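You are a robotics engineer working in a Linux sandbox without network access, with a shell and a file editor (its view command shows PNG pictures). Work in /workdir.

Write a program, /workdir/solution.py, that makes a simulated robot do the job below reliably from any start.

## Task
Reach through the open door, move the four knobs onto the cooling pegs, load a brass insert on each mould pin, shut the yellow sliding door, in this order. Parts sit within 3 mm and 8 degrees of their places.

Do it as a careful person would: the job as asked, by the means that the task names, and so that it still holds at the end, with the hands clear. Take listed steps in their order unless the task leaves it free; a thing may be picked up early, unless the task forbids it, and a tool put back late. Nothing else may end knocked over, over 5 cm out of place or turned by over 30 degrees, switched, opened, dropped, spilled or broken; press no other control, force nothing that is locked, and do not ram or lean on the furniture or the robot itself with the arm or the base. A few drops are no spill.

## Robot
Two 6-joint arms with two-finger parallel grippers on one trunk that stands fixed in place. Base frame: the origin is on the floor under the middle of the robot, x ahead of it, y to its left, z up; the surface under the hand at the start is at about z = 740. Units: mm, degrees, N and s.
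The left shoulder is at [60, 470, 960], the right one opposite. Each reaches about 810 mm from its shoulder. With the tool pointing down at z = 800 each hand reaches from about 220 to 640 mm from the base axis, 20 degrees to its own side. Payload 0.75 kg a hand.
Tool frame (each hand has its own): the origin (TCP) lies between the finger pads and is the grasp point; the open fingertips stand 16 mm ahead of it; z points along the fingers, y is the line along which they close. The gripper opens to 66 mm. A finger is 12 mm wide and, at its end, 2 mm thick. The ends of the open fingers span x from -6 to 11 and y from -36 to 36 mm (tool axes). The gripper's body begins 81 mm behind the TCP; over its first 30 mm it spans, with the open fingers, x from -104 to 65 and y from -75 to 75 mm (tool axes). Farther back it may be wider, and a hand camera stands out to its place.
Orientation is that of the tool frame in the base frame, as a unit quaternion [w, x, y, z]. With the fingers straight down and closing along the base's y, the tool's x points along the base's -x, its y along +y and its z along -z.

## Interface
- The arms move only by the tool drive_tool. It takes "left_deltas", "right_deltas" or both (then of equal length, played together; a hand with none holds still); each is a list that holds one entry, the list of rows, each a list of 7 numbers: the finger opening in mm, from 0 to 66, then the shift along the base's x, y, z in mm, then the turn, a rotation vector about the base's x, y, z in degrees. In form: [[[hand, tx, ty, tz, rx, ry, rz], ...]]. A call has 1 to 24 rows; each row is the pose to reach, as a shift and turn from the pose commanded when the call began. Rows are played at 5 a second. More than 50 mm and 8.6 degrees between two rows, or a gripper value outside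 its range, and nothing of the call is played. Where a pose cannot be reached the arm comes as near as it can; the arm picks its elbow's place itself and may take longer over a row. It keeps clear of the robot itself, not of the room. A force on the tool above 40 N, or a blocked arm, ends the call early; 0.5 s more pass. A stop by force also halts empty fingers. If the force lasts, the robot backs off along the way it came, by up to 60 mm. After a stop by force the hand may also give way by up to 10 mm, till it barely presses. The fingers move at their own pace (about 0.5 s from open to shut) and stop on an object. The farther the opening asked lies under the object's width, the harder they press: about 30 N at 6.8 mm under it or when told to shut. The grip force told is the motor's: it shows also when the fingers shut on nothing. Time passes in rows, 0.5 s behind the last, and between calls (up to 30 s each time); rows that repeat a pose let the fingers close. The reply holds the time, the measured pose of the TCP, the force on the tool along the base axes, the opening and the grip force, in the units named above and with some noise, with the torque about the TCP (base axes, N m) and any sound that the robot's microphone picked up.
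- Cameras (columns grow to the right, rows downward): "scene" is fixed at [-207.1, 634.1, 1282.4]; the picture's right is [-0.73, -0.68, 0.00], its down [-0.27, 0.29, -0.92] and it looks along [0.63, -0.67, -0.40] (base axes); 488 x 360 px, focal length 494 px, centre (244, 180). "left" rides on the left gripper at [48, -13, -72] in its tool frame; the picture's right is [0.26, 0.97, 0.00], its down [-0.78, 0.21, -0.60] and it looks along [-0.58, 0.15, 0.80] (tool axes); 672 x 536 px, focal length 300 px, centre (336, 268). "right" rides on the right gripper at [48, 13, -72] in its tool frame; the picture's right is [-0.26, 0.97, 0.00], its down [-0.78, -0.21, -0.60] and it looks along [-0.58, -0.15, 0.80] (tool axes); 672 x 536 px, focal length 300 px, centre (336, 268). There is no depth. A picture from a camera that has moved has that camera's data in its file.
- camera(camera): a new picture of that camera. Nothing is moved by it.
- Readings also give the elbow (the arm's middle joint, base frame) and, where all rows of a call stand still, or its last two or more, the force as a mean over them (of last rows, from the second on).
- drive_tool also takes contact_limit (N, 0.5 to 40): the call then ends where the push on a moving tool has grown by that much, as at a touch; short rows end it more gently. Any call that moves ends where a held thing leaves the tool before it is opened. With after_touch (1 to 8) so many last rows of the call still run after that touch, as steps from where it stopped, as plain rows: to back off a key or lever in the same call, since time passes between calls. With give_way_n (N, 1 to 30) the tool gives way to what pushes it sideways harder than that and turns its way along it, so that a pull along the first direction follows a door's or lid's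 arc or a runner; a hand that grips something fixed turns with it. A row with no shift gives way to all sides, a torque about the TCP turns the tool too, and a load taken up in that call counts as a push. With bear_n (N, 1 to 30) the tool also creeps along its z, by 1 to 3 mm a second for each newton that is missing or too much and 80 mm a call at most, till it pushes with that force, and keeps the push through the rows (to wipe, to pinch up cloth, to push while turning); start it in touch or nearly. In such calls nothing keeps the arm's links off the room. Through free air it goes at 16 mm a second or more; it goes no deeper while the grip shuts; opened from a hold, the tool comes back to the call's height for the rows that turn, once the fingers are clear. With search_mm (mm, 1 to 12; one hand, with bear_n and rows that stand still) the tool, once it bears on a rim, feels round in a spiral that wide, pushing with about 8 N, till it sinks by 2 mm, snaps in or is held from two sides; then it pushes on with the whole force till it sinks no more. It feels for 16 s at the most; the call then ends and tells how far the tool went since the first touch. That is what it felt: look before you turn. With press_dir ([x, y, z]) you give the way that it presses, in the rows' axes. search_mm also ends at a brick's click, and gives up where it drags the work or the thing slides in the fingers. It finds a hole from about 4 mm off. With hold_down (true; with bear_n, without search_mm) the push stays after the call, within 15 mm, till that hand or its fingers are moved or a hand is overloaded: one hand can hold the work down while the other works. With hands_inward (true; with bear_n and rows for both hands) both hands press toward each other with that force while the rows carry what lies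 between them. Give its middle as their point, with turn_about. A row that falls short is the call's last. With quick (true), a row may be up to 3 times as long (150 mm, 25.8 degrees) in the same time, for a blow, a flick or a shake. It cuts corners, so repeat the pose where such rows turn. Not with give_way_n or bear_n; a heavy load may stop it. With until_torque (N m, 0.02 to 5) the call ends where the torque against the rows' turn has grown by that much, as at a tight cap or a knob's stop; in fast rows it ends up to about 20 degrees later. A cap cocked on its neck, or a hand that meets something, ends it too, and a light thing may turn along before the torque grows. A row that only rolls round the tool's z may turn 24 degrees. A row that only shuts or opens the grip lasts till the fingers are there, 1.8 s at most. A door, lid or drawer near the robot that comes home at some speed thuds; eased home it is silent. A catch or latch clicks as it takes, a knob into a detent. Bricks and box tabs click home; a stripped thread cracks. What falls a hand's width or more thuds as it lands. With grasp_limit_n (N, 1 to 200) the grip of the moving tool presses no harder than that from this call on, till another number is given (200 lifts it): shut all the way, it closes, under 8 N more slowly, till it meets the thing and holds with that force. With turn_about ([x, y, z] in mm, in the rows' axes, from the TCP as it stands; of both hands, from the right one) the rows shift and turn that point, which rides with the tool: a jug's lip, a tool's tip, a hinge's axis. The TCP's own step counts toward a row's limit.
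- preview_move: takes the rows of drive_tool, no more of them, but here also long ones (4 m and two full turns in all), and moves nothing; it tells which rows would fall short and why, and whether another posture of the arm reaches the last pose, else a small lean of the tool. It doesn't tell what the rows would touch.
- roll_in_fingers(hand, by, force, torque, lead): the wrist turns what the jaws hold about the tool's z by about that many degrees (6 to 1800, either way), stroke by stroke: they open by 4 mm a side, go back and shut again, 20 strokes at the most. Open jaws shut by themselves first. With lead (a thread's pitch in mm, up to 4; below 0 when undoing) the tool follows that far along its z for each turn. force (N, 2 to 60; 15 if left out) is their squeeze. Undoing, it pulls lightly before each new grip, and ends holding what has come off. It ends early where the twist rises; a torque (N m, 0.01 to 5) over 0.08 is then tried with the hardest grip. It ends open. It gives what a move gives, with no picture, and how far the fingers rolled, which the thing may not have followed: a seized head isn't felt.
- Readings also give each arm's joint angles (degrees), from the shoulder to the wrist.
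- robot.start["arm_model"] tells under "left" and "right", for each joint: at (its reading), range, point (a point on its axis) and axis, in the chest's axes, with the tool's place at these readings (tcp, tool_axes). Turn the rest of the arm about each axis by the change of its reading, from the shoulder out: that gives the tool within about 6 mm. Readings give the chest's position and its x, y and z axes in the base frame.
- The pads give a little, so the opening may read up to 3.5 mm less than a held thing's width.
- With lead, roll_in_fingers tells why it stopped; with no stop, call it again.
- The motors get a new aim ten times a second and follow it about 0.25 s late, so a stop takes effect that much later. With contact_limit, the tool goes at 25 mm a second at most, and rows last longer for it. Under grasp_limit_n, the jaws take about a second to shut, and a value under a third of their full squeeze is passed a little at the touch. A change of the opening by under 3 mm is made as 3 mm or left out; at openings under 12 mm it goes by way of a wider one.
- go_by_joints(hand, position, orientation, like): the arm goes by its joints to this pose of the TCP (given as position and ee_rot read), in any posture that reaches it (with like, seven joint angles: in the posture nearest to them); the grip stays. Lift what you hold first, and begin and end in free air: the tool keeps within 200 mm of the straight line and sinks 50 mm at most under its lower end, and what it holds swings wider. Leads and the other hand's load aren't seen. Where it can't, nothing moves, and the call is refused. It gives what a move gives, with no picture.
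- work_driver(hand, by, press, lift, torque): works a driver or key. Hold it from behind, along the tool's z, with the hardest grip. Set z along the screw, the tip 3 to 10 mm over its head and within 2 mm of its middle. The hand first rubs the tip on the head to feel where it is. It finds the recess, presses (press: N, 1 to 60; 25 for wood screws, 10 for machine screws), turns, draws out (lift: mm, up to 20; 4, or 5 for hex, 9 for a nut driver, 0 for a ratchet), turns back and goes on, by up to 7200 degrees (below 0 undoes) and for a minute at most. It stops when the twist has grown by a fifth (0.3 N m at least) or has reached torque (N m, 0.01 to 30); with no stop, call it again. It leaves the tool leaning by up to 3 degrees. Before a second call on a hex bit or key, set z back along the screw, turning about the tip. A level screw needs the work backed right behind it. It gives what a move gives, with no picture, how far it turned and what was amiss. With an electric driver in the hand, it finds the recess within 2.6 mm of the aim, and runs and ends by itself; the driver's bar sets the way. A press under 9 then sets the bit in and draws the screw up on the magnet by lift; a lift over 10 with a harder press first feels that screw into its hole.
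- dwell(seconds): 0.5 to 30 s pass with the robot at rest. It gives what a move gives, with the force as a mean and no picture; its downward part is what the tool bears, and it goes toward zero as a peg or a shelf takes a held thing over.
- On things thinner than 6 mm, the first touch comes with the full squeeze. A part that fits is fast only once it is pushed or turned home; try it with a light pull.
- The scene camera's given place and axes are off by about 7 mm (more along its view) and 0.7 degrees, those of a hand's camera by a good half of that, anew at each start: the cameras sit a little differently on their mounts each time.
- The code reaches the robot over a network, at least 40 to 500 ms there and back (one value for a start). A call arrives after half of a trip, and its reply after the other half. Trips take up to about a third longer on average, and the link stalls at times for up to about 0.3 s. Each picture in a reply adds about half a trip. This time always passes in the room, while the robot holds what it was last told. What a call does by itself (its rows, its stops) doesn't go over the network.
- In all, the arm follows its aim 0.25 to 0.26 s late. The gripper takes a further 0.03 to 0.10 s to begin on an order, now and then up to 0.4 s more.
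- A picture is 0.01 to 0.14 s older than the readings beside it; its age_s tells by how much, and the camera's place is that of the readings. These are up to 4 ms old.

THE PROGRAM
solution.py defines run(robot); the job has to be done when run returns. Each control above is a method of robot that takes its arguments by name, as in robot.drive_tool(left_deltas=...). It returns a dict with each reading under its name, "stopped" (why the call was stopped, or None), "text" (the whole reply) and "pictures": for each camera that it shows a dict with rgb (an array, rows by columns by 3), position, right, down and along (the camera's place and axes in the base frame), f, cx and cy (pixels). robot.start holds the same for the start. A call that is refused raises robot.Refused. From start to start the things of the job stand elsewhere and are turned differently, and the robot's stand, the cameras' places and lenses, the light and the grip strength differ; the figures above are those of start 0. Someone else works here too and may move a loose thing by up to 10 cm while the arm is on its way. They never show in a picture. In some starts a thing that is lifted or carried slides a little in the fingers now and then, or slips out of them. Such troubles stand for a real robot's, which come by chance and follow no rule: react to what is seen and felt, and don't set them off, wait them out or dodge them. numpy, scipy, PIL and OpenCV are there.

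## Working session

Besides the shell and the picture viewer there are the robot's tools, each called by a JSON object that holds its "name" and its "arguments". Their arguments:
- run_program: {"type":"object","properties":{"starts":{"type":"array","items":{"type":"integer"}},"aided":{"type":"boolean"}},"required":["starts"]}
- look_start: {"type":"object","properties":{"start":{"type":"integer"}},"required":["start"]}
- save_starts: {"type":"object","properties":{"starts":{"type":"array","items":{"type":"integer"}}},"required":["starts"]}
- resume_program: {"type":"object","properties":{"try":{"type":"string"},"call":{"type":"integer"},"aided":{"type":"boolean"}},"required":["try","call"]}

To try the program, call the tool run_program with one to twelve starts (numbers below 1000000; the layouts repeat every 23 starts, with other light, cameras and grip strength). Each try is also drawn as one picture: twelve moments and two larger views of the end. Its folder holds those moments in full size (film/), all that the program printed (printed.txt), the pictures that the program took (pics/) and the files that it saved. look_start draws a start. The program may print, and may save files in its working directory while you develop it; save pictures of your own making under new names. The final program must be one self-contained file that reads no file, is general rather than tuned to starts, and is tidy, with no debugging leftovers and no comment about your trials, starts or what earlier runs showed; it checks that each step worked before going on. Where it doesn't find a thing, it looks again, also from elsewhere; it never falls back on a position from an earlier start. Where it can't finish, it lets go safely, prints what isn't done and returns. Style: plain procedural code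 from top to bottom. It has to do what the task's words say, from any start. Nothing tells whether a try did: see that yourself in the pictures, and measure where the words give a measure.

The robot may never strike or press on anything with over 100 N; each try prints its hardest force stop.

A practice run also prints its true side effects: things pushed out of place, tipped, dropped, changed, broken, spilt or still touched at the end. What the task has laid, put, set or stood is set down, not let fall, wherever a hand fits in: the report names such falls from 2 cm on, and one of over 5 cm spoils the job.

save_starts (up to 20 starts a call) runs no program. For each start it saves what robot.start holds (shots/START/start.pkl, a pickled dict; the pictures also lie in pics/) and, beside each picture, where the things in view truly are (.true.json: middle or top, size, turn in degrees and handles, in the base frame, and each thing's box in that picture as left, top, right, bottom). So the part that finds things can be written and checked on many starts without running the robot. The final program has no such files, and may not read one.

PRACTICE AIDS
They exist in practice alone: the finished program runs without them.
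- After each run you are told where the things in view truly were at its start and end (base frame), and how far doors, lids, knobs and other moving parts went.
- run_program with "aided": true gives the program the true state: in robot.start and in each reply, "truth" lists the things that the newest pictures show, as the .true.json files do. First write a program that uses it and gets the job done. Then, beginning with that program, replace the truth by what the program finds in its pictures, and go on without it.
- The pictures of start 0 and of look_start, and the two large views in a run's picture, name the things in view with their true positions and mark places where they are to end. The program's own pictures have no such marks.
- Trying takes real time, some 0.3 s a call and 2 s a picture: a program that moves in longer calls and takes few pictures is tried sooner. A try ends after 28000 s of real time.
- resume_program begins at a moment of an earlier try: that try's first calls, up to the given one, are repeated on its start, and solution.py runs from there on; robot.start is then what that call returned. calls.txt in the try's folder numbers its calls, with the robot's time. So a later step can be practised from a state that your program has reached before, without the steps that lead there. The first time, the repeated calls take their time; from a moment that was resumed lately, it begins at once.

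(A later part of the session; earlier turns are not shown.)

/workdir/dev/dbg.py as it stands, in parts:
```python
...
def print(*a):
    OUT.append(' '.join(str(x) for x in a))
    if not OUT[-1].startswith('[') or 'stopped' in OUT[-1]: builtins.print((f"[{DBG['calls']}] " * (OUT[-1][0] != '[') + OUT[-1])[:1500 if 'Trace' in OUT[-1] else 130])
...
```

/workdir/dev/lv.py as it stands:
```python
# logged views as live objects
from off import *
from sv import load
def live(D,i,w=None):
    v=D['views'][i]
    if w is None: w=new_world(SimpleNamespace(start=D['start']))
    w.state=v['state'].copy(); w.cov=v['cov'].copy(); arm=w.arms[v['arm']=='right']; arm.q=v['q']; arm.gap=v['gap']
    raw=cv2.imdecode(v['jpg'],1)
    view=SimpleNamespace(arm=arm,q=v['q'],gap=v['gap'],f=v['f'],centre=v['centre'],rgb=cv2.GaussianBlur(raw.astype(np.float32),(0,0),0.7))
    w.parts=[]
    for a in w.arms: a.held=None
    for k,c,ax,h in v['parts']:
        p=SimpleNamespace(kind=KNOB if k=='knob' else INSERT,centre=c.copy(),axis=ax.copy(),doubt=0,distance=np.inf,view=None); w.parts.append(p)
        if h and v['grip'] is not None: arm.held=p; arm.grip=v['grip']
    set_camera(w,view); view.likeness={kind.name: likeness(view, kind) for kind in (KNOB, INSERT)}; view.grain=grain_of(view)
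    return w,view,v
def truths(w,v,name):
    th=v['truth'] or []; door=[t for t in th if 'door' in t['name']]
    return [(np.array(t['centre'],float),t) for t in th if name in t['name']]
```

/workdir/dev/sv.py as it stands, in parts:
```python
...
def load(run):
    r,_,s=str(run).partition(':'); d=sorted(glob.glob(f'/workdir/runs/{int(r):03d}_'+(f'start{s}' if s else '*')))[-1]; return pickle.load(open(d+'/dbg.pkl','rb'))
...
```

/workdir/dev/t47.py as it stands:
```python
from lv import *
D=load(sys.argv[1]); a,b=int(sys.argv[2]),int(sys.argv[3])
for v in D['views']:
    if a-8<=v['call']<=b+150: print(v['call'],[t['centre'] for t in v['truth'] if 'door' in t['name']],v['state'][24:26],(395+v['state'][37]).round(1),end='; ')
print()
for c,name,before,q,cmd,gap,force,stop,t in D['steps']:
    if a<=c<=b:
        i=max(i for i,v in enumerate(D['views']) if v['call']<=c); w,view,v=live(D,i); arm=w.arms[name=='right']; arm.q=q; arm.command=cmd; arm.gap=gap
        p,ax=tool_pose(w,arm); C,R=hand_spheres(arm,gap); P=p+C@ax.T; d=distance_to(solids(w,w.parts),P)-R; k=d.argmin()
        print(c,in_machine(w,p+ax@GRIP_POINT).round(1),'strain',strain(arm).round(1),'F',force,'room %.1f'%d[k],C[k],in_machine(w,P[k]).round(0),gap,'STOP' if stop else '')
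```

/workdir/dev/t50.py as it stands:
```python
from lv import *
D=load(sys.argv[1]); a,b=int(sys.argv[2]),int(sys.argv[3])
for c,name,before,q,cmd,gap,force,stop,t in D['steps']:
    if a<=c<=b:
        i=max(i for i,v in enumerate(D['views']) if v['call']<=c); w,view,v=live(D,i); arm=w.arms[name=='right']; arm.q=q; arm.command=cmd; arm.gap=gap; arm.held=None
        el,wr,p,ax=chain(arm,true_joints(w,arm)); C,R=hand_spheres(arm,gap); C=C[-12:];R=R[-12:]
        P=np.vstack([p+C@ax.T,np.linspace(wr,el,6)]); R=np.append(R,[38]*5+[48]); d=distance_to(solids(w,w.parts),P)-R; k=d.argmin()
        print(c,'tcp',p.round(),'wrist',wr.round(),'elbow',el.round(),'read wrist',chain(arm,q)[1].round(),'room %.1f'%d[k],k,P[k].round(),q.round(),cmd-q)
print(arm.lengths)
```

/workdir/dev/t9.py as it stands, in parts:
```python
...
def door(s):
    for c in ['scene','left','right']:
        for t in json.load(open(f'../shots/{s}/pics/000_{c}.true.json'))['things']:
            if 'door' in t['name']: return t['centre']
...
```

{"name": "run_program", "arguments": {"starts": [100,101,102,103,104,105,106,107,108,109,110,111], "aided": true}}

```text
start 100: the program ran to its end; ended at 638 s after 378 calls; force stops 0; side effects: none; picture: runs/027_start100/film.png
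truly, at the start (base frame, mm): fluted knob middle [452.0, 8.0, 849.0], turned -89.0 degrees; brass insert middle [316.0, 250.0, 749.0], turned -131.0 degrees; fluted knob middle [433.0, -54.0, 849.0], turned -90.0 degrees; brass insert middle [359.0, 152.0, 749.0], turned 37.0 degrees; fluted knob middle [517.0, 33.0, 849.0], turned -90.0 degrees; brass insert middle [335.0, 55.0, 749.0], turned 81.0 degrees; fluted knob middle [517.0, -54.0, 849.0], turned -90.0 degrees; brass insert middle [355.0, 91.0, 749.0], turned 82.0 degrees; yellow sliding door middle [394.0, 373.0, 1003.0], slid to 395.0 (shut 0.0, open 395.0); leaflet middle [434.0, -506.0, 873.0], turned -97.0 degrees
truly, at the end (base frame, mm): fluted knob middle [282.0, -95.0, 766.0], turned -94.0 degrees; brass insert middle [517.0, -53.0, 844.0], turned 148.0 degrees; fluted knob middle [282.0, -235.0, 766.0], turned -180.0 degrees; brass insert middle [517.0, 34.0, 844.0], turned -11.0 degrees; fluted knob middle [282.0, -165.0, 766.0], turned -141.0 degrees; fluted knob middle [282.0, -305.0, 766.0], turned -171.0 degrees; yellow sliding door middle [394.0, -22.0, 1003.0], slid to -0.0 (shut 0.0, open 395.0); leaflet middle [434.0, -506.0, 873.0], turned -97.0 degrees
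truly, parts that move: yellow sliding door slides from 0 (shut) to 395 (open) mm: 395 at the start, -0 to 395 on the way, -0 at the end
[25]    stopped in row 8 (left hand): the held thing left the tool; the commanded pose is now the measured one
[25] Setback: the knob slipped out of the fingers.
[171]    the left tool went since the first touch: [0.0, 0.3, -11.2] | stopped in row 3 (left hand): it sank and bears again, or i
[378] Done.
[378] real 394 cpu 50

start 101: the program ran to its end; ended at 681 s after 383 calls; force stops 0; side effects: none; picture: runs/027_start101/film.png
truly, at the start (base frame, mm): fluted knob middle [455.0, 20.0, 849.0], turned -94.0 degrees; brass insert middle [338.0, -73.0, 749.0], turned 47.0 degrees; fluted knob middle [433.0, -54.0, 849.0], turned -90.0 degrees; brass insert middle [261.0, 317.0, 749.0], turned -81.0 degrees; fluted knob middle [517.0, 33.0, 849.0], turned -90.0 degrees; brass insert middle [375.0, -23.0, 749.0], turned -56.0 degrees; fluted knob middle [517.0, -54.0, 849.0], turned -90.0 degrees; brass insert middle [394.0, -120.0, 763.0], turned -116.0 degrees; yellow sliding door middle [394.0, 373.0, 1003.0], slid to 395.0 (shut 0.0, open 395.0)
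truly, at the end (base frame, mm): fluted knob middle [282.0, -95.0, 766.0], turned -93.0 degrees; brass insert middle [433.0, -54.0, 844.0], turned 47.0 degrees; fluted knob middle [282.0, -235.0, 766.0], turned 178.0 degrees; fluted knob middle [282.0, -165.0, 766.0], turned -140.0 degrees; brass insert middle [517.0, 34.0, 844.0], turned -66.0 degrees; fluted knob middle [282.0, -305.0, 766.0], turned -150.0 degrees; brass insert middle [517.0, -54.0, 844.0], turned -85.0 degrees; yellow sliding door middle [394.0, -22.0, 1003.0], slid to -0.0 (shut 0.0, open 395.0); leaflet middle [559.0, -486.0, 873.0], turned -77.0 degrees
truly, parts that move: yellow sliding door slides from 0 (shut) to 395 (open) mm: 395 at the start, -0 to 395 on the way, -0 at the end
[383] Done.
[383] real 404 cpu 48

start 102: the program ran to its end; ended at 855 s after 502 calls; force stops 0; side effects: none; picture: runs/027_start102/film.png
truly, at the start (base frame, mm): fluted knob middle [433.0, -16.0, 849.0], turned -90.0 degrees; fluted knob middle [433.0, -103.0, 849.0], turned -90.0 degrees; fluted knob middle [517.0, -16.0, 849.0], turned -90.0 degrees; brass insert middle [341.0, -119.0, 749.0], turned -131.0 degrees; fluted knob middle [495.0, -78.0, 849.0], turned -97.0 degrees; brass insert middle [281.0, -63.0, 749.0], turned -117.0 degrees; yellow sliding door middle [394.0, 323.0, 1003.0], slid to 395.0 (shut 0.0, open 395.0)
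truly, at the end (base frame, mm): fluted knob middle [282.0, -215.0, 766.0], turned 30.0 degrees; fluted knob middle [282.0, -145.0, 766.0], turned -109.0 degrees; brass insert middle [517.0, -16.0, 844.0], turned 32.0 degrees; fluted knob middle [283.0, -355.0, 766.0], turned 170.0 degrees; fluted knob middle [282.0, -285.0, 766.0], turned 132.0 degrees; yellow sliding door middle [394.0, -72.0, 1003.0], slid to -0.0 (shut 0.0, open 395.0); leaflet middle [542.0, -523.0, 873.0], turned -76.0 degrees
truly, parts that move: yellow sliding door slides from 0 (shut) to 395 (open) mm: 395 at the start, -0 to 395 on the way, -0 at the end
[45] Setback: not all inserts were found.
[502] Done.
[502] real 510 cpu 70

start 103: the program ran to its end; ended at 630 s after 349 calls; force stops 0; side effects: none; picture: runs/027_start103/film.png
truly, at the start (base frame, mm): fluted knob middle [433.0, 134.0, 849.0], turned -90.0 degrees; brass insert middle [340.0, 396.0, 749.0], turned 155.0 degrees; fluted knob middle [449.0, 67.0, 849.0], turned -83.0 degrees; brass insert middle [324.0, 37.0, 749.0], turned -91.0 degrees; fluted knob middle [517.0, 134.0, 849.0], turned -90.0 degrees; brass insert middle [366.0, 243.0, 749.0], turned 150.0 degrees; fluted knob middle [517.0, 47.0, 849.0], turned -90.0 degrees; brass insert middle [261.0, 417.0, 749.0], turned -17.0 degrees; yellow sliding door middle [394.0, 473.0, 1003.0], slid to 395.0 (shut 0.0, open 395.0)
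truly, at the end (base frame, mm): fluted knob middle [282.0, 5.0, 766.0], turned -109.0 degrees; brass insert middle [517.0, 47.0, 844.0], turned 164.0 degrees; fluted knob middle [282.0, -205.0, 766.0], turned 175.0 degrees; brass insert middle [433.0, 134.0, 844.0], turned -142.0 degrees; fluted knob middle [282.0, -65.0, 766.0], turned -131.0 degrees; brass insert middle [433.0, 47.0, 844.0], turned 123.0 degrees; fluted knob middle [282.0, -135.0, 766.0], turned -120.0 degrees; brass insert middle [517.0, 133.0, 844.0], turned -179.0 degrees; yellow sliding door middle [394.0, 78.0, 1003.0], slid to -0.0 (shut 0.0, open 395.0); leaflet middle [540.0, -381.0, 873.0], turned -83.0 degrees; sample cap middle [335.0, -690.0, 753.0], turned -90.0 degrees
truly, parts that move: yellow sliding door slides from 0 (shut) to 395 (open) mm: 395 at the start, -0 to 395 on the way, -0 at the end
[349] Done.
[349] real 384 cpu 48

start 104: the program ran to its end; ended at 644 s after 349 calls; force stops 0; side effects: none; picture: runs/027_start104/film.png
truly, at the start (base frame, mm): fluted knob middle [433.0, 33.0, 849.0], turned -90.0 degrees; brass insert middle [350.0, 40.0, 749.0], turned -42.0 degrees; fluted knob middle [433.0, -54.0, 849.0], turned -90.0 degrees; brass insert middle [352.0, 160.0, 747.0], turned 90.0 degrees; fluted knob middle [493.0, 13.0, 849.0], turned -86.0 degrees; brass insert middle [287.0, -34.0, 749.0], turned -139.0 degrees; fluted knob middle [517.0, -54.0, 849.0], turned -90.0 degrees; brass insert middle [322.0, 100.0, 749.0], turned -77.0 degrees; yellow sliding door middle [394.0, 373.0, 1003.0], slid to 395.0 (shut 0.0, open 395.0)
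truly, at the end (base frame, mm): fluted knob middle [282.0, -95.0, 766.0], turned -99.0 degrees; brass insert middle [517.0, -54.0, 844.0], turned -39.0 degrees; fluted knob middle [282.0, -165.0, 766.0], turned -150.0 degrees; fluted knob middle [282.0, -305.0, 766.0], turned -177.0 degrees; fluted knob middle [282.0, -235.0, 766.0], turned -180.0 degrees; brass insert middle [517.0, 34.0, 844.0], turned -90.0 degrees; yellow sliding door middle [394.0, -22.0, 1003.0], slid to -0.0 (shut 0.0, open 395.0); leaflet middle [488.0, -478.0, 873.0], turned -88.0 degrees
truly, parts that move: yellow sliding door slides from 0 (shut) to 395 (open) mm: 395 at the start, -0 to 395 on the way, -0 at the end
[349] Done.
[349] real 383 cpu 48

start 105: the program ran to its end; ended at 632 s after 368 calls; force stops 0; side effects: none; picture: runs/027_start105/film.png
truly, at the start (base frame, mm): fluted knob middle [433.0, 33.0, 849.0], turned -90.0 degrees; brass insert middle [351.0, 301.0, 749.0], turned 162.0 degrees; fluted knob middle [459.0, -35.0, 849.0], turned -89.0 degrees; brass insert middle [277.0, 24.0, 749.0], turned -177.0 degrees; fluted knob middle [517.0, 33.0, 849.0], turned -90.0 degrees; brass insert middle [280.0, 304.0, 749.0], turned 149.0 degrees; fluted knob middle [517.0, -54.0, 849.0], turned -90.0 degrees; brass insert middle [321.0, 117.0, 749.0], turned 16.0 degrees; yellow sliding door middle [394.0, 373.0, 1003.0], slid to 395.0 (shut 0.0, open 395.0); leaflet middle [396.0, -501.0, 873.0], turned -103.0 degrees
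truly, at the end (base frame, mm): fluted knob middle [282.0, -95.0, 766.0], turned -108.0 degrees; brass insert middle [517.0, -53.0, 844.0], turned 105.0 degrees; fluted knob middle [282.0, -305.0, 766.0], turned -169.0 degrees; brass insert middle [433.0, -54.0, 844.0], turned 163.0 degrees; fluted knob middle [282.0, -165.0, 766.0], turned -141.0 degrees; fluted knob middle [282.0, -235.0, 766.0], turned -180.0 degrees; yellow sliding door middle [394.0, -22.0, 1003.0], slid to -0.0 (shut 0.0, open 395.0); leaflet middle [396.0, -501.0, 873.0], turned -103.0 degrees
truly, parts that move: yellow sliding door slides from 0 (shut) to 395 (open) mm: 395 at the start, 0 to 395 on the way, -0 at the end
[368] Done.
[368] real 394 cpu 44

start 106: the program ran to its end; ended at 795 s after 417 calls; force stops 0; side effects: none; picture: runs/027_start106/film.png
truly, at the start (base frame, mm): fluted knob middle [433.0, 84.0, 849.0], turned -90.0 degrees; brass insert middle [361.0, 145.0, 749.0], turned -174.0 degrees; fluted knob middle [433.0, -3.0, 849.0], turned -90.0 degrees; brass insert middle [368.0, 347.0, 749.0], turned -179.0 degrees; fluted knob middle [493.0, 74.0, 849.0], turned -96.0 degrees; brass insert middle [272.0, 79.0, 749.0], turned -38.0 degrees; fluted knob middle [517.0, -3.0, 849.0], turned -90.0 degrees; brass insert middle [331.0, 24.0, 749.0], turned 134.0 degrees; yellow sliding door middle [394.0, 423.0, 1003.0], slid to 395.0 (shut 0.0, open 395.0); leaflet middle [510.0, -425.0, 873.0], turned -87.0 degrees
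truly, at the end (base frame, mm): fluted knob middle [282.0, -45.0, 766.0], turned -99.0 degrees; fluted knob middle [282.0, -255.0, 766.0], turned 179.0 degrees; brass insert middle [517.0, -3.0, 844.0], turned 122.0 degrees; fluted knob middle [282.0, -115.0, 766.0], turned -147.0 degrees; brass insert middle [433.0, -3.0, 844.0], turned -78.0 degrees; fluted knob middle [282.0, -185.0, 766.0], turned -180.0 degrees; yellow sliding door middle [394.0, 28.0, 1003.0], slid to -0.0 (shut 0.0, open 395.0); leaflet middle [510.0, -425.0, 873.0], turned -87.0 degrees; sample cap middle [335.0, -740.0, 753.0], turned -90.0 degrees
truly, parts that move: yellow sliding door slides from 0 (shut) to 395 (open) mm: 395 at the start, -0 to 395 on the way, -0 at the end
[109]    stopped in row 8 (right hand): the held thing left the tool; the commanded pose is now the measured one
[109] Setback: the knob slipped out of the fingers.
[231] Setback: the insert is not where it was.
[260] Setback: the fingers do not get round the part.
[417] Done.
[417] real 455 cpu 55

start 107: the program ran to its end; ended at 702 s after 364 calls; force stops 0; side effects: none; picture: runs/027_start107/film.png
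truly, at the start (base frame, mm): fluted knob middle [455.0, 9.0, 849.0], turned -86.0 degrees; brass insert middle [325.0, 82.0, 749.0], turned 23.0 degrees; fluted knob middle [433.0, -54.0, 849.0], turned -90.0 degrees; brass insert middle [396.0, 2.0, 763.0], turned 56.0 degrees; fluted knob middle [517.0, 33.0, 849.0], turned -90.0 degrees; brass insert middle [320.0, 296.0, 749.0], turned -127.0 degrees; fluted knob middle [517.0, -54.0, 849.0], turned -90.0 degrees; brass insert middle [349.0, -78.0, 749.0], turned 84.0 degrees; yellow sliding door middle [394.0, 373.0, 1003.0], slid to 395.0 (shut 0.0, open 395.0); leaflet middle [493.0, -462.0, 873.0], turned -82.0 degrees
truly, at the end (base frame, mm): fluted knob middle [282.0, -95.0, 766.0], turned -106.0 degrees; fluted knob middle [282.0, -165.0, 766.0], turned -91.0 degrees; brass insert middle [517.0, -54.0, 844.0], turned 87.0 degrees; fluted knob middle [282.0, -235.0, 766.0], turned 139.0 degrees; brass insert middle [517.0, 33.0, 844.0], turned 172.0 degrees; fluted knob middle [282.0, -305.0, 766.0], turned -171.0 degrees; yellow sliding door middle [394.0, -22.0, 1003.0], slid to -0.0 (shut 0.0, open 395.0); leaflet middle [493.0, -462.0, 873.0], turned -82.0 degrees
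truly, parts that move: yellow sliding door slides from 0 (shut) to 395 (open) mm: 395 at the start, -0 to 395 on the way, -0 at the end
[33]    the right tool went since the first touch: [1.9, -1.7, -13.9] | stopped in row 3 (right hand): it sank and bears again, or
[364] Done.
[364] real 407 cpu 45

start 108: the program ran to its end; ended at 700 s after 379 calls; force stops 0; side effects: none; picture: runs/027_start108/film.png
truly, at the start (base frame, mm): fluted knob middle [456.0, -39.0, 849.0], turned -82.0 degrees; brass insert middle [264.0, -23.0, 749.0], turned -116.0 degrees; fluted knob middle [433.0, -104.0, 849.0], turned -90.0 degrees; brass insert middle [313.0, 257.0, 749.0], turned -23.0 degrees; fluted knob middle [517.0, -17.0, 849.0], turned -90.0 degrees; brass insert middle [367.0, 96.0, 749.0], turned 130.0 degrees; fluted knob middle [517.0, -104.0, 849.0], turned -90.0 degrees; brass insert middle [266.0, 260.0, 749.0], turned -12.0 degrees; yellow sliding door middle [394.0, 323.0, 1003.0], slid to 395.0 (shut 0.0, open 395.0)
truly, at the end (base frame, mm): fluted knob middle [282.0, -215.0, 766.0], turned -164.0 degrees; brass insert middle [517.0, -104.0, 844.0], turned -164.0 degrees; fluted knob middle [282.0, -145.0, 766.0], turned -80.0 degrees; fluted knob middle [282.0, -355.0, 766.0], turned -170.0 degrees; brass insert middle [433.0, -103.0, 844.0], turned 53.0 degrees; fluted knob middle [282.0, -285.0, 766.0], turned 178.0 degrees; yellow sliding door middle [394.0, -72.0, 1003.0], slid to -0.0 (shut 0.0, open 395.0); leaflet middle [617.0, -517.0, 873.0], turned -93.0 degrees
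truly, parts that move: yellow sliding door slides from 0 (shut) to 395 (open) mm: 395 at the start, -0 to 395 on the way, -0 at the end
[80] Setback: the knob is not where it was.
[379] Done.
[379] real 409 cpu 48

start 109: the program ran to its end; ended at 983 s after 505 calls; force stops 0; side effects: none; picture: runs/027_start109/film.png
truly, at the start (base frame, mm): fluted knob middle [458.0, 8.0, 849.0], turned -90.0 degrees; brass insert middle [398.0, 130.0, 763.0], turned -13.0 degrees; fluted knob middle [433.0, -54.0, 849.0], turned -90.0 degrees; fluted knob middle [517.0, 33.0, 849.0], turned -90.0 degrees; brass insert middle [301.0, -32.0, 747.0], turned -6.0 degrees; fluted knob middle [517.0, -54.0, 849.0], turned -90.0 degrees; brass insert middle [350.0, -60.0, 749.0], turned -87.0 degrees; yellow sliding door middle [394.0, 373.0, 1003.0], slid to 395.0 (shut 0.0, open 395.0)
truly, at the end (base frame, mm): fluted knob middle [282.0, -95.0, 766.0], turned -89.0 degrees; fluted knob middle [282.0, -235.0, 766.0], turned -160.0 degrees; brass insert middle [517.0, -54.0, 844.0], turned -67.0 degrees; fluted knob middle [282.0, -165.0, 766.0], turned -141.0 degrees; fluted knob middle [282.0, -305.0, 766.0], turned -171.0 degrees; brass insert middle [433.0, -54.0, 844.0], turned -77.0 degrees; yellow sliding door middle [394.0, -22.0, 1003.0], slid to -0.0 (shut 0.0, open 395.0); leaflet middle [526.0, -446.0, 873.0], turned -90.0 degrees
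truly, parts that move: yellow sliding door slides from 0 (shut) to 395 (open) mm: 395 at the start, -0 to 395 on the way, -0 at the end
[58] Setback: not all inserts were found.
[505] Done.
[505] real 532 cpu 73

start 110: the program ran to its end; ended at 667 s after 366 calls; force stops 0; side effects: none; picture: runs/027_start110/film.png
truly, at the start (base frame, mm): fluted knob middle [453.0, 13.0, 849.0], turned -94.0 degrees; brass insert middle [343.0, 298.0, 749.0], turned -112.0 degrees; fluted knob middle [433.0, -54.0, 849.0], turned -90.0 degrees; brass insert middle [355.0, 153.0, 749.0], turned 61.0 degrees; fluted knob middle [517.0, 33.0, 849.0], turned -90.0 degrees; brass insert middle [394.0, 92.0, 763.0], turned -86.0 degrees; fluted knob middle [517.0, -54.0, 849.0], turned -90.0 degrees; brass insert middle [316.0, 80.0, 749.0], turned -105.0 degrees; yellow sliding door middle [394.0, 373.0, 1003.0], slid to 395.0 (shut 0.0, open 395.0); leaflet middle [499.0, -493.0, 873.0], turned -79.0 degrees
truly, at the end (base frame, mm): fluted knob middle [282.0, -95.0, 766.0], turned -113.0 degrees; fluted knob middle [282.0, -235.0, 766.0], turned 177.0 degrees; fluted knob middle [282.0, -165.0, 766.0], turned -130.0 degrees; fluted knob middle [282.0, -305.0, 766.0], turned -170.0 degrees; brass insert middle [517.0, -54.0, 844.0], turned -83.0 degrees; yellow sliding door middle [394.0, -22.0, 1003.0], slid to -0.0 (shut 0.0, open 395.0); leaflet middle [499.0, -493.0, 873.0], turned -79.0 degrees
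truly, parts that move: yellow sliding door slides from 0 (shut) to 395 (open) mm: 395 at the start, -0 to 395 on the way, -0 at the end
[366] Done.
[366] real 391 cpu 47

start 111: the program ran to its end; ended at 574 s after 351 calls; force stops 0; side effects: none; picture: runs/027_start111/film.png
truly, at the start (base frame, mm): fluted knob middle [439.0, 59.0, 849.0], turned -93.0 degrees; brass insert middle [311.0, 199.0, 749.0], turned -159.0 degrees; fluted knob middle [433.0, -4.0, 849.0], turned -90.0 degrees; brass insert middle [293.0, 290.0, 761.0], turned -151.0 degrees; fluted knob middle [517.0, 83.0, 849.0], turned -90.0 degrees; brass insert middle [336.0, -35.0, 749.0], turned -112.0 degrees; fluted knob middle [517.0, -4.0, 849.0], turned -90.0 degrees; brass insert middle [321.0, 18.0, 749.0], turned 92.0 degrees; yellow sliding door middle [394.0, 423.0, 1003.0], slid to 395.0 (shut 0.0, open 395.0); leaflet middle [395.0, -432.0, 873.0], turned -101.0 degrees
truly, at the end (base frame, mm): fluted knob middle [282.0, -45.0, 766.0], turned -112.0 degrees; fluted knob middle [282.0, -185.0, 766.0], turned -160.0 degrees; brass insert middle [517.0, -3.0, 844.0], turned 109.0 degrees; fluted knob middle [282.0, -115.0, 766.0], turned -131.0 degrees; fluted knob middle [282.0, -255.0, 766.0], turned -155.0 degrees; brass insert middle [517.0, 84.0, 844.0], turned 152.0 degrees; yellow sliding door middle [394.0, 28.0, 1003.0], slid to -0.0 (shut 0.0, open 395.0); leaflet middle [395.0, -432.0, 873.0], turned -101.0 degrees; sample cap middle [335.0, -740.0, 753.0], turned -90.0 degrees
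truly, parts that move: yellow sliding door slides from 0 (shut) to 395 (open) mm: 395 at the start, -0 to 395 on the way, -0 at the end
[351] Done.
[351] real 359 cpu 42
```

```bash
cd /workdir/dev && cat > verify.py <<'EOF'
# verify.py RUN : last true state of the parts, and the largest forces
import sys,glob,pickle,numpy as np
for d in sorted(glob.glob(f'/workdir/runs/{int(sys.argv[1]):03d}_*'),key=lambda d:int(d.split('start')[-1])):
    D=pickle.load(open(d+'/dbg.pkl','rb')); door=[t for v in D['views'] for t in (v['truth'] or []) if 'door' in t['name']]
    F=sorted(((round(float(np.linalg.norm(s[6]))),s[0]) for s in D['steps']),reverse=True)[:4]
    out=''
    if door:
        o=np.array(door[0]['centre'][:2])+[81,-383.4]
        for name,pins in (('insert',[(x,y,844) for x in (42.2,-42.2) for y in (43.6,-43.6)]),('knob',[(-193,-190+70*k,766) for k in (1.5,.5,-.5,-1.5)])):
            last={}
            for v in D['views']:
                for t in v['truth'] or []:
                    if name in t['name'] and 'rack' not in t['name']:
                        for k,p in enumerate(pins):
                            e=np.array(t['centre'])-np.append(o,0)-p
                            if np.linalg.norm(e)<25: last[k]=(round(float(np.linalg.norm(e)),1),t.get('tilt'))
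            out+=f' {name} '+' '.join('%s/%s'%last[k] if k in last else 'NONE' for k in range(4))
    L=open(d+'/log.txt').read()
    print(d.split('/')[-1],out,'F',F,'leant',L.count('leant'),'thud',L.count('thud'))
EOF
python3 verify.py 27; grep -h "leant\|thud" ../runs/027*/log.txt | cut -c1-200 | head -20
```

```text
027_start100  insert 0.8/0 1.0/0 0.8/0 0.2/0 knob 0.4/0 0.4/0 0.4/0 0.4/0 F [(27, 169), (23, 366), (22, 173), (22, 168)] leant 0 thud 0
027_start101  insert 0.8/0 0.2/0 0.8/0 0.2/0 knob 0.4/0 0.4/0 0.4/0 0.4/0 F [(28, 371), (22, 370), (22, 110), (18, 372)] leant 0 thud 0
027_start102  insert 0.8/0 1.0/0 0.3/0 1.0/0 knob 0.4/0 0.4/0 0.4/0 1.1/0 F [(18, 278), (17, 276), (16, 493), (16, 471)] leant 0 thud 0
027_start103  insert 0.3/0 1.0/0 0.8/0 1.0/0 knob 0.4/0 0.4/0 0.4/0 0.4/0 F [(21, 79), (16, 115), (16, 114), (15, 336)] leant 0 thud 0
027_start104  insert 0.8/0 0.2/0 0.3/0 0.2/0 knob 0.4/0 0.4/0 0.4/0 0.4/0 F [(26, 337), (18, 37), (14, 336), (13, 338)] leant 0 thud 0
027_start105  insert 0.3/0 1.0/0 0.3/0 0.2/0 knob 0.4/0 0.4/0 0.4/0 0.4/0 F [(18, 356), (17, 155), (16, 79), (15, 113)] leant 0 thud 0
027_start106  insert 0.8/0 1.0/0 0.8/0 1.0/0 knob 0.4/0 0.4/0 0.4/0 0.4/0 F [(17, 49), (14, 142), (13, 325), (13, 80)] leant 0 thud 0
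027_start107  insert 0.3/0 0.2/0 0.8/0 1.0/0 knob 0.4/0 0.4/0 0.4/0 0.4/0 F [(15, 355), (15, 106), (13, 332), (12, 331)] leant 0 thud 0
027_start108  insert 0.8/0 0.2/0 0.3/0 1.0/0 knob 0.4/0 0.4/0 0.4/0 0.4/0 F [(16, 348), (16, 345), (15, 347), (15, 343)] leant 0 thud 0
027_start109  insert 0.3/0 0.2/0 0.8/0 0.2/0 knob 0.4/0 0.4/0 0.4/0 0.4/0 F [(28, 492), (26, 406), (24, 491), (22, 404)] leant 0 thud 0
027_start110  insert 0.8/0 0.2/0 0.8/0 1.0/0 knob 0.4/0 0.4/0 0.4/0 0.4/0 F [(17, 354), (17, 77), (14, 147), (14, 109)] leant 0 thud 0
027_start111  insert 0.8/0 1.0/0 0.8/0 0.2/0 knob 0.4/0 0.4/0 0.4/0 0.4/0 F [(18, 157), (16, 120), (15, 339), (15, 79)] leant 0 thud 0
```

```bash
cd /workdir && awk -F'[][]' '$2>=218 && $2<=285' runs/027_start106/log.txt | cut -c1-170 | head -40; echo; awk -F'[][]' '$2>=68 && $2<=96' runs/027_start108/log.txt | cut -c1-170 | head -30
```

```text
[219] lower [-0.5  1.3  0.6] [ 0.9 -0.2  0.1] [-0.5  0.   2.4]
[221] view 44 left 83/102 86/100 4/4 0/0 0/0 K4 I4 held [ 1.6  0.6 13.1] -9.4 0.1 score 1.13 shown 1.00 ERR [ 0.6 -1.2 -1.1] tilt 3 3
[224] view 45 left 122/148 120/137 20/20 0/0 0/0 K4 I4
[224] job 1.2 left insert [339.2  27.3 749. ] [-0. -0.  1.] ('mould', (42.2, 43.6, 835.0)) [ 0.1 -0.2 -1. ]
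[224] grip 34.0 [-0.  -0.   1.2]
[228] view 46 left 99/104 14/26 26/26 0/0 0/0 K4 I4
[228] look again [339.1  27.3 749. ]
[231] view 47 left 207/211 133/154 53/53 0/0 0/0 K4 I3
[232] search ['insert']
[234] view 48 left 208/212 116/138 49/50 0/0 0/0 K4 I3
[236] view 49 left 248/279 124/154 60/61 3/3 0/0 K4 I3
[238] view 50 left 175/240 225/237 0/0 0/0 0/0 K4 I3
[240] view 51 left 99/159 148/158 14/14 109/109 34/36 K4 I4
[240] job 1.8 right insert [266.5  32.3 749. ] [0. 0. 1.] ('mould', (-42.2, -43.6, 835.0)) [ 0.1  0.2 -1. ]
[240] grip 34.0 [0.  0.  1.2]
[245] view 52 right 87/111 1/1 19/19 54/65 93/93 K4 I4
[245] grip 34.0 [0.  0.  1.2]
[260] at grip [ 0.1 -1.2 -9.6] [ 0.  -1.4  1.1]
[261] job 1.8 right insert [280.6  81.9 749. ] [-0.  0.  1.] ('mould', (-42.2, -43.6, 835.0)) [ 0.   0.3 -0.9]
[261] grip 34.0 [-0.   0.   1.2]
[263] view 53 right 40/67 6/6 0/0 132/152 90/90 K4 I4
[263] grip 34.0 [-0.   0.   1.2]
[268] at grip [0.8 0.6 0.3] [-2.7 -5.4  1.6]
[269] view 54 right 20/60 0/0 0/0 103/128 75/75 K4 I4
[270] at grip [-0.4 -0.2  0.5] [-2.3 -5.8  1.4]
[271] gap 14.9
[273] view 55 right 29/52 4/4 0/0 83/102 60/60 K4 I4 held [ 4.4 -0.5 12.9] -19.2 0.1 score 1.35 shown 1.00 ERR [-0.4  1.4 -1.2] tilt 1 1
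[273] put ('mould', (-42.2, -43.6, 835.0)) 0.0 [ 0.2  0.3 -0.9]
[276] view 56 right 135/196 166/180 0/0 0/0 86/89 K4 I4 held [ 4.6 -0.6 12.7] -19.1 0.2 score 1.36 shown 1.00 ERR [ 0.7  0.2 -0.9] tilt 0 1
[278] view 57 right 117/182 138/154 0/0 0/0 73/78 K4 I4 held [ 4.6 -0.5 12.7] -19.1 0.3 score 1.37 shown 1.00 ERR [ 0.7 -0.1 -1.5] tilt 0 0

[68] lower [-0.8 -0.5 -1.1] [ 0.1  0.3 -0.1] [-1.4 -2.4 10.6]
[70] view 16 right 0/0 0/0 38/38 0/0 0/0 K4 I4 held [ 3.7 -0.2  7.2] -20.3 -0.4 score 1.08 shown 1.00 ERR [-1.8  1.9  0.9] tilt 3 1
[73] view 17 right 5/9 0/0 61/62 0/0 0/0 K4 I4
[73] job 2.6 right knob [462.3 -37.2 849.1] [-0. -0.  1.] ('cooling', (-193.0, -155.0, 752.0)) [ 0.3  0.  -1. ]
[73] grip 58.0 [ 0.  0. -3.]
[77] view 18 right 71/87 149/172 0/0 0/0 0/0 K4 I4
[77] look again [462.4 -37.1 849.1]
[80] view 19 right 177/250 170/191 0/0 0/0 39/62 K4 I4
[81] job 1.6 right knob [ 466.9 -106.4  849. ] [-0.  0.  1.] ('cooling', (-193.0, -155.0, 752.0)) [ 0.1  0.1 -1. ]
[81] grip 58.0 [ 0. -0. -3.]
[83] view 20 right 141/173 166/172 0/0 0/0 0/2 K4 I4
[83] grip 58.0 [ 0. -0. -3.]
[87] at grip [ 0.2  0.1 -1.2] [-2.6 -2.7  0.8]
[88] view 21 right 91/118 125/135 0/0 0/0 0/0 K4 I4
[89] at grip [ 0.5 -0.5 -0.9] [-4.7 -5.1  0. ]
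[90] gap 41.3
[92] view 22 right 129/158 120/129 0/0 0/0 0/0 K4 I4 held [ 3.6 -0.2  8.7] -9.7 0.1 score 0.84 shown 1.00 ERR [ 0.7  2.1 -0.4] tilt 2 1
[92] put ('cooling', (-193.0, -155.0, 752.0)) 0.0 [ 0.1 -0.1 -1. ]
[95] view 23 right 29/31 0/0 40/45 0/0 0/0 K4 I4 held [ 5.5 -0.2  7. ] -8.7 0.1 score 1.24 shown 1.00 ERR [-2.   0.4  1.3] tilt 3 3
```

```bash
cd /workdir/dev && python3 t47.py 27:106 244 272 | tail -n +2 | cut -c1-200; python3 t50.py 27:106 246 262 | cut -c1-200 | head -8; awk -F'[][]' '$2>=285 && $2<=330' ../runs/027_start106/log.txt | grep "job\|at grip" | cut -c1-170
```

```text
244 [-218.   -13.3  784.6] strain [1.  5.  4.4] F [-1.3 -5.   2.1] room 30.0 [  0.  52. -88.] [-274.  -16.  881.] 34.0 
246 [-215.7   -8.5  766.3] strain [-0.5  0.3  0. ] F [-0.6 -3.2  1.5] room 16.2 [  0.  52. -88.] [-273.  -12.  862.] 34.0 
247 [-217.    -8.6  761.7] strain [-0.7  0.1 -1. ] F [-0.6 -2.7  1.7] room 12.5 [  0.  52. -88.] [-274.  -12.  858.] 34.0 
248 [-217.1   -8.6  761.6] strain [-1.  -0.1 -5.3] F [-0.9 -2.   1.9] room 12.4 [  0.  52. -88.] [-274.  -12.  858.] 34.0 
249 [-217.1   -8.6  761.4] strain [ -1.7  -1.2 -10.9] F [-0.7 -1.2  2.4] room 12.3 [  0.  52. -88.] [-274.  -12.  858.] 34.0 
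250 [-217.2   -8.6  761.3] strain [ -2.3  -2.4 -16.7] F [-0.2 -1.3  2.1] room 12.2 [  0.  52. -88.] [-274.  -12.  858.] 34.0 
251 [-217.3   -8.4  761.1] strain [ -2.9  -3.8 -22.4] F [-0.6 -1.7  2.1] room 12.0 [  0.  52. -88.] [-274.  -11.  857.] 34.0 
252 [-217.4   -8.4  761. ] strain [ -3.4  -5.2 -28.1] F [-0.5 -1.2  2.3] room 11.8 [  0.  52. -88.] [-274.  -11.  857.] 34.0 
253 [-217.4   -8.4  760.8] strain [ -3.9  -6.7 -33.8] F [-1.1 -2.1  0.7] room 11.7 [  0.  52. -88.] [-274.  -11.  857.] 34.0 
254 [-217.5   -8.4  760.7] strain [ -4.3  -8.3 -39.5] F [ 0.3 -1.9  0.8] room 11.6 [  0.  52. -88.] [-274.  -11.  857.] 34.0 
255 [-217.4   -8.5  760.4] strain [ -4.9  -9.8 -45.1] F [-0.4 -2.5  0.6] room 11.5 [  0.  52. -88.] [-274.  -11.  857.] 34.0 
256 [-217.5   -8.5  760.3] strain [ -5.4 -11.4 -50.8] F [-1.1 -1.3  2. ] room 11.5 [  0.  52. -88.] [-274.  -11.  857.] 34.0 
257 [-217.6   -8.5  760.2] strain [ -5.9 -13.1 -56.6] F [-0.6 -0.6  1.1] room 11.4 [  0.  52. -88.] [-274.  -11.  857.] 34.0 
258 [-217.6   -8.5  760.1] strain [ -6.4 -14.8 -62.3] F [ 0.  -1.3  0.8] room 11.3 [  0.  52. -88.] [-274.  -11.  856.] 34.0 
259 [-217.7   -8.5  760. ] strain [ -6.8 -16.6 -68. ] F [-0.4 -0.5  2.4] room 11.2 [  0.  52. -88.] [-274.  -11.  856.] 34.0 
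260 [-218.    -8.4  759.8] strain [ -6.2 -18.8 -73.6] F [ 0.  -1.4  1.1] room 10.9 [  0.  52. -88.] [-275.  -11.  856.] 34.0 
261 [-214.4    8.4  822.7] strain [ -2.7 -12.3 -53.5] F [ 0.5  1.2 -3.1] room 46.5 [ 28.  42. -43.] [-268.  -16.  865.] 34.0 
262 [-206.4   41.9  804.4] strain [ -0.3 -19.8 -70.2] F [-3.5 -6.   1.8] room 49.9 [  1.3 -18.8  16.3] [-188.   46.  799.] 34.0 
264 [-202.2   38.3  767.5] strain [-1.5 -0.1 -2. ] F [-0.2  0.3  1.7] room 18.7 [-6.  18.8 16.3] [-221.   49.  766.] 34.0 
265 [-202.1   39.   761.2] strain [-0.7  0.6  0.2] F [-3.7 -5.9  1.8] room 14.1 [-6.  18.8 16.3] [-221.   50.  759.] 34.0 
266 [-204.    40.4  755.1] strain [0.2 0.5 0.4] F [-2.1 -6.   2.9] room 8.4 [ 8.6 18.8 16.3] [-223.   37.  748.] 34.0 
267 [-204.4   40.   751.8] strain [ 1.1  0.6 -0.7] F [-1.5 -4.2  2.9] room 5.1 [  8.6 -18.8  16.3] [-186.   37.  745.] 34.0 
268 [-204.    39.3  749.9] strain [2.  1.9 2.1] F [-2.7 -5.4  1.6] room 3.1 [  8.6 -18.8  16.3] [-185.   36.  743.] 34.0 
270 [-202.8   40.1  749.7] strain [0.6 0.5 0.2] F [-2.3 -5.8  1.4] room 3.0 [  8.6 -11.8  16.3] [-191.   37.  743.] 20.0 
271 [-201.5   39.6  750.3] strain [0.5 1.4 0.4] F [-2.9 -6.7  1.8] room 3.5 [ 8.6 -9.2 16.3] [-192.   36.  744.] 14.9 
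272 [-202.9   38.6  782.2] strain [1.1 3.4 8.3] F [ 0.5  1.8 -3.6] room 30.8 [-6.  -9.2 16.3] [-194.   49.  780.] 14.9 
246 tcp [268.  34. 778.] wrist [249. -15. 970.] elbow [ 155. -243. 1141.] read wrist [239. -10. 967.] room 16.2 4 [211.  30. 862.] [69. 43. 82. -3. 42. -9.] [ 0.2  0.4 -0.   0.1 -0.2  0.1]
247 tcp [267.  34. 773.] wrist [249. -15. 966.] elbow [ 155. -241. 1139.] read wrist [239. -10. 962.] room 12.5 4 [210.  30. 858.] [69. 43. 82. -3. 42. -9.] [ 0.2  0.9 -0.4 -0.2  0.2  0.1]
248 tcp [267.  34. 773.] wrist [248. -15. 966.] elbow [ 155. -241. 1139.] read wrist [238. -10. 962.] room 12.4 4 [210.  30. 858.] [69. 43. 82. -3. 42. -9.] [ 0.3  1.5 -0.6 -0.3 -0.1  0.1]
249 tcp [267.  34. 773.] wrist [248. -15. 966.] elbow [ 155. -241. 1139.] read wrist [238. -10. 962.] room 12.3 4 [210.  30. 858.] [69. 43. 82. -3. 42. -9.] [ 0.3  2.2 -0.8 -0.3 -0.1  0.1]
250 tcp [267.  34. 773.] wrist [248. -15. 966.] elbow [ 155. -241. 1139.] read wrist [238. -10. 962.] room 12.2 4 [210.  30. 858.] [69. 43. 82. -3. 42. -9.] [ 0.3  2.9 -1.  -0.3 -0.1  0.1]
251 tcp [267.  34. 773.] wrist [248. -15. 965.] elbow [ 155. -241. 1139.] read wrist [238. -10. 962.] room 12.0 4 [210.  30. 857.] [69. 43. 82. -3. 42. -9.] [ 0.3  3.6 -1.2 -0.3 -0.1  0.1]
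252 tcp [267.  34. 772.] wrist [248. -15. 965.] elbow [ 155. -241. 1139.] read wrist [238. -10. 962.] room 11.8 4 [210.  30. 857.] [69. 43. 82. -3. 42. -9.] [ 0.3  4.3 -1.3 -0.3 -0.1  0.1]
253 tcp [267.  34. 772.] wrist [248. -15. 965.] elbow [ 155. -241. 1139.] read wrist [238. -10. 961.] room 11.7 4 [210.  30. 857.] [69. 44. 82. -3. 42. -9.] [ 0.3  5.  -1.5 -0.3 -0.1  0.1]
[295] job 1.7 left insert [265.6  32.4 749.1] [ 0. -0.  1.] ('mould', (42.2, 43.6, 835.0)) [-0.  -0.3 -1. ]
[305] at grip [ 0.7 -0.  -0.9] [-1.2  2.1  2.3]
[307] at grip [ 1.2 -0.1 -0.4] [-1.3  2.   1.1]
[329] job 18.0 left insert [375.9 350.6 749. ] [-0. -0.  1.] ('mould', (42.2, -43.6, 835.0)) [ 0.6  0.  -0.8]
```

```bash
cd /workdir; cat > solution.py <<'EOF'
def run(robot):
    for dz in (-6, -6, 6):
        r = robot.drive_tool(right_deltas=[[[34, 0, 0, dz/2, 0, 0, 0], [34, 0, 0, dz, 0, 0, 0], [34, 0, 0, dz, 0, 0, 0]]])
        print([l for l in r['text'].split('\n') if not l.startswith(('left_','chest'))], r['stopped'], list(r))
    print(robot.preview_move(right_deltas=[[[34, 0, 0, -5*k, 0, 0, 0] for k in range(1,6)]]))
EOF
```

```text
(no output)
```

{"name": "resume_program", "arguments": {"try": "027_start106", "call": 247}}

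```text
start 106: the program ran to its end; ended at 459 s after 4 calls; force stops 0; side effects: none; picture: runs/028_start106/film.png
truly, at the start (base frame, mm): fluted knob middle [433.0, 84.0, 849.0], turned -90.0 degrees; brass insert middle [361.0, 145.0, 749.0], turned -174.0 degrees; fluted knob middle [433.0, -3.0, 849.0], turned -90.0 degrees; brass insert middle [368.0, 347.0, 749.0], turned -179.0 degrees; fluted knob middle [493.0, 74.0, 849.0], turned -96.0 degrees; brass insert middle [272.0, 79.0, 749.0], turned -38.0 degrees; fluted knob middle [517.0, -3.0, 849.0], turned -90.0 degrees; brass insert middle [331.0, 24.0, 749.0], turned 134.0 degrees; yellow sliding door middle [394.0, 423.0, 1003.0], slid to 395.0 (shut 0.0, open 395.0); leaflet middle [510.0, -425.0, 873.0], turned -87.0 degrees
truly, at the end (base frame, mm): fluted knob middle [282.0, -45.0, 766.0], turned -99.0 degrees; brass insert middle [433.0, 84.0, 844.0], turned 149.0 degrees; fluted knob middle [282.0, -255.0, 766.0], turned 179.0 degrees; brass insert middle [368.0, 347.0, 749.0], turned -179.0 degrees; fluted knob middle [282.0, -115.0, 766.0], turned -147.0 degrees; brass insert middle [272.0, 79.0, 749.0], turned -38.0 degrees; fluted knob middle [282.0, -185.0, 766.0], turned -180.0 degrees; brass insert middle [257.0, 30.0, 749.0], turned 134.0 degrees; yellow sliding door middle [394.0, 423.0, 1003.0], slid to 395.0 (shut 0.0, open 395.0)
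truly, parts that move: yellow sliding door slides from 0 (shut) to 395 (open) mm: 395 at the start, 395 to 395 on the way, 395 at the end
 'chest position', 'chest axes', 'pictures']
['time_s: 457.3', 'right_position: [260.8, 28.8, 767.1]', 'right_ee_rot: [0.106, -0.634, 0.765, 0.039]', 'right_wrist_force: [-0.2, -2.0, 2.0]', 'right_wrist_torque: [-0.08, 0.02, 0.02]', 'right_finger_gap: 34.0', 'right_finger_force: 0.2', 'right_joint angles: [68.8, 43.4, 0.0, 82.2, -3.0, 41.6, -8.6]', 'right_elbow: [150.0, -237.0, 1137.0]', "right hand out of reach, approached as far as the arm can: row 2 (row 2: the arm would meet the robot's body; short by 6.0 mm and 0.0 degrees)", "right joints allow a turn about the tool's z of: [140.0, -10.0]"] None ['stopped', 'text', 'time_s', 'left_position', 'left_ee_rot', 'left_wrist_force', 'left_wrist_torque', 'left_finger_gap', 'left_finger_force', 'left_joint angles', 'left_elbow', 'right_position', 'right_ee_rot', 'right_wrist_force', 'right_wrist_torque', 'right_finger_gap', 'right_finger_force', 'right_joint angles', 'right_elbow', 'right hand out of reach, approached as far as the arm can', "right joints allow a turn about the tool's z of", 'chest position', 'chest axes', 'pictures']
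['time_s: 458.6', 'right_position: [259.7, 27.6, 767.0]', 'right_ee_rot: [0.103, -0.635, 0.765, 0.037]', 'right_wrist_force: [1.0, 0.7, -1.2]', 'right_wrist_torque: [0.12, -0.05, 0.06]', 'right_finger_gap: 34.0', 'right_finger_force: 0.1', 'right_joint angles: [68.9, 43.4, 0.0, 82.2, -3.0, 42.0, -8.6]', 'right_elbow: [150.0, -237.0, 1137.0]', "right joints allow a turn about the tool's z of: [180.0, -160.0]"] None ['stopped', 'text', 'time_s', 'left_position', 'left_ee_rot', 'left_wrist_force', 'left_wrist_torque', 'left_finger_gap', 'left_finger_force', 'left_joint angles', 'left_elbow', 'right_position', 'right_ee_rot', 'right_wrist_force', 'right_wrist_torque', 'right_finger_gap', 'right_finger_force', 'right_joint angles', 'right_elbow', "right joints allow a turn about the tool's z of", 'chest position', 'chest axes', 'pictures']
{'stopped': None, 'text': "right hand would fall short: row 2, 3, 4, 5 (row 2: the arm would meet the robot's body; short by 4.0 mm and 0.0 degrees; no clear posture reaches the last pose from here; it does with the tool turned by [-15.0, 3.0, -1.0] degrees about the base axes)", 'right hand would fall short': "row 2, 3, 4, 5 (row 2: the arm would meet the robot's body; short by 4.0 mm and 0.0 degrees; no clear posture reaches the last pose from here; it does with the tool turned by [-15.0, 3.0, -1.0] degrees about the base axes)", 'pictures': {}}
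```

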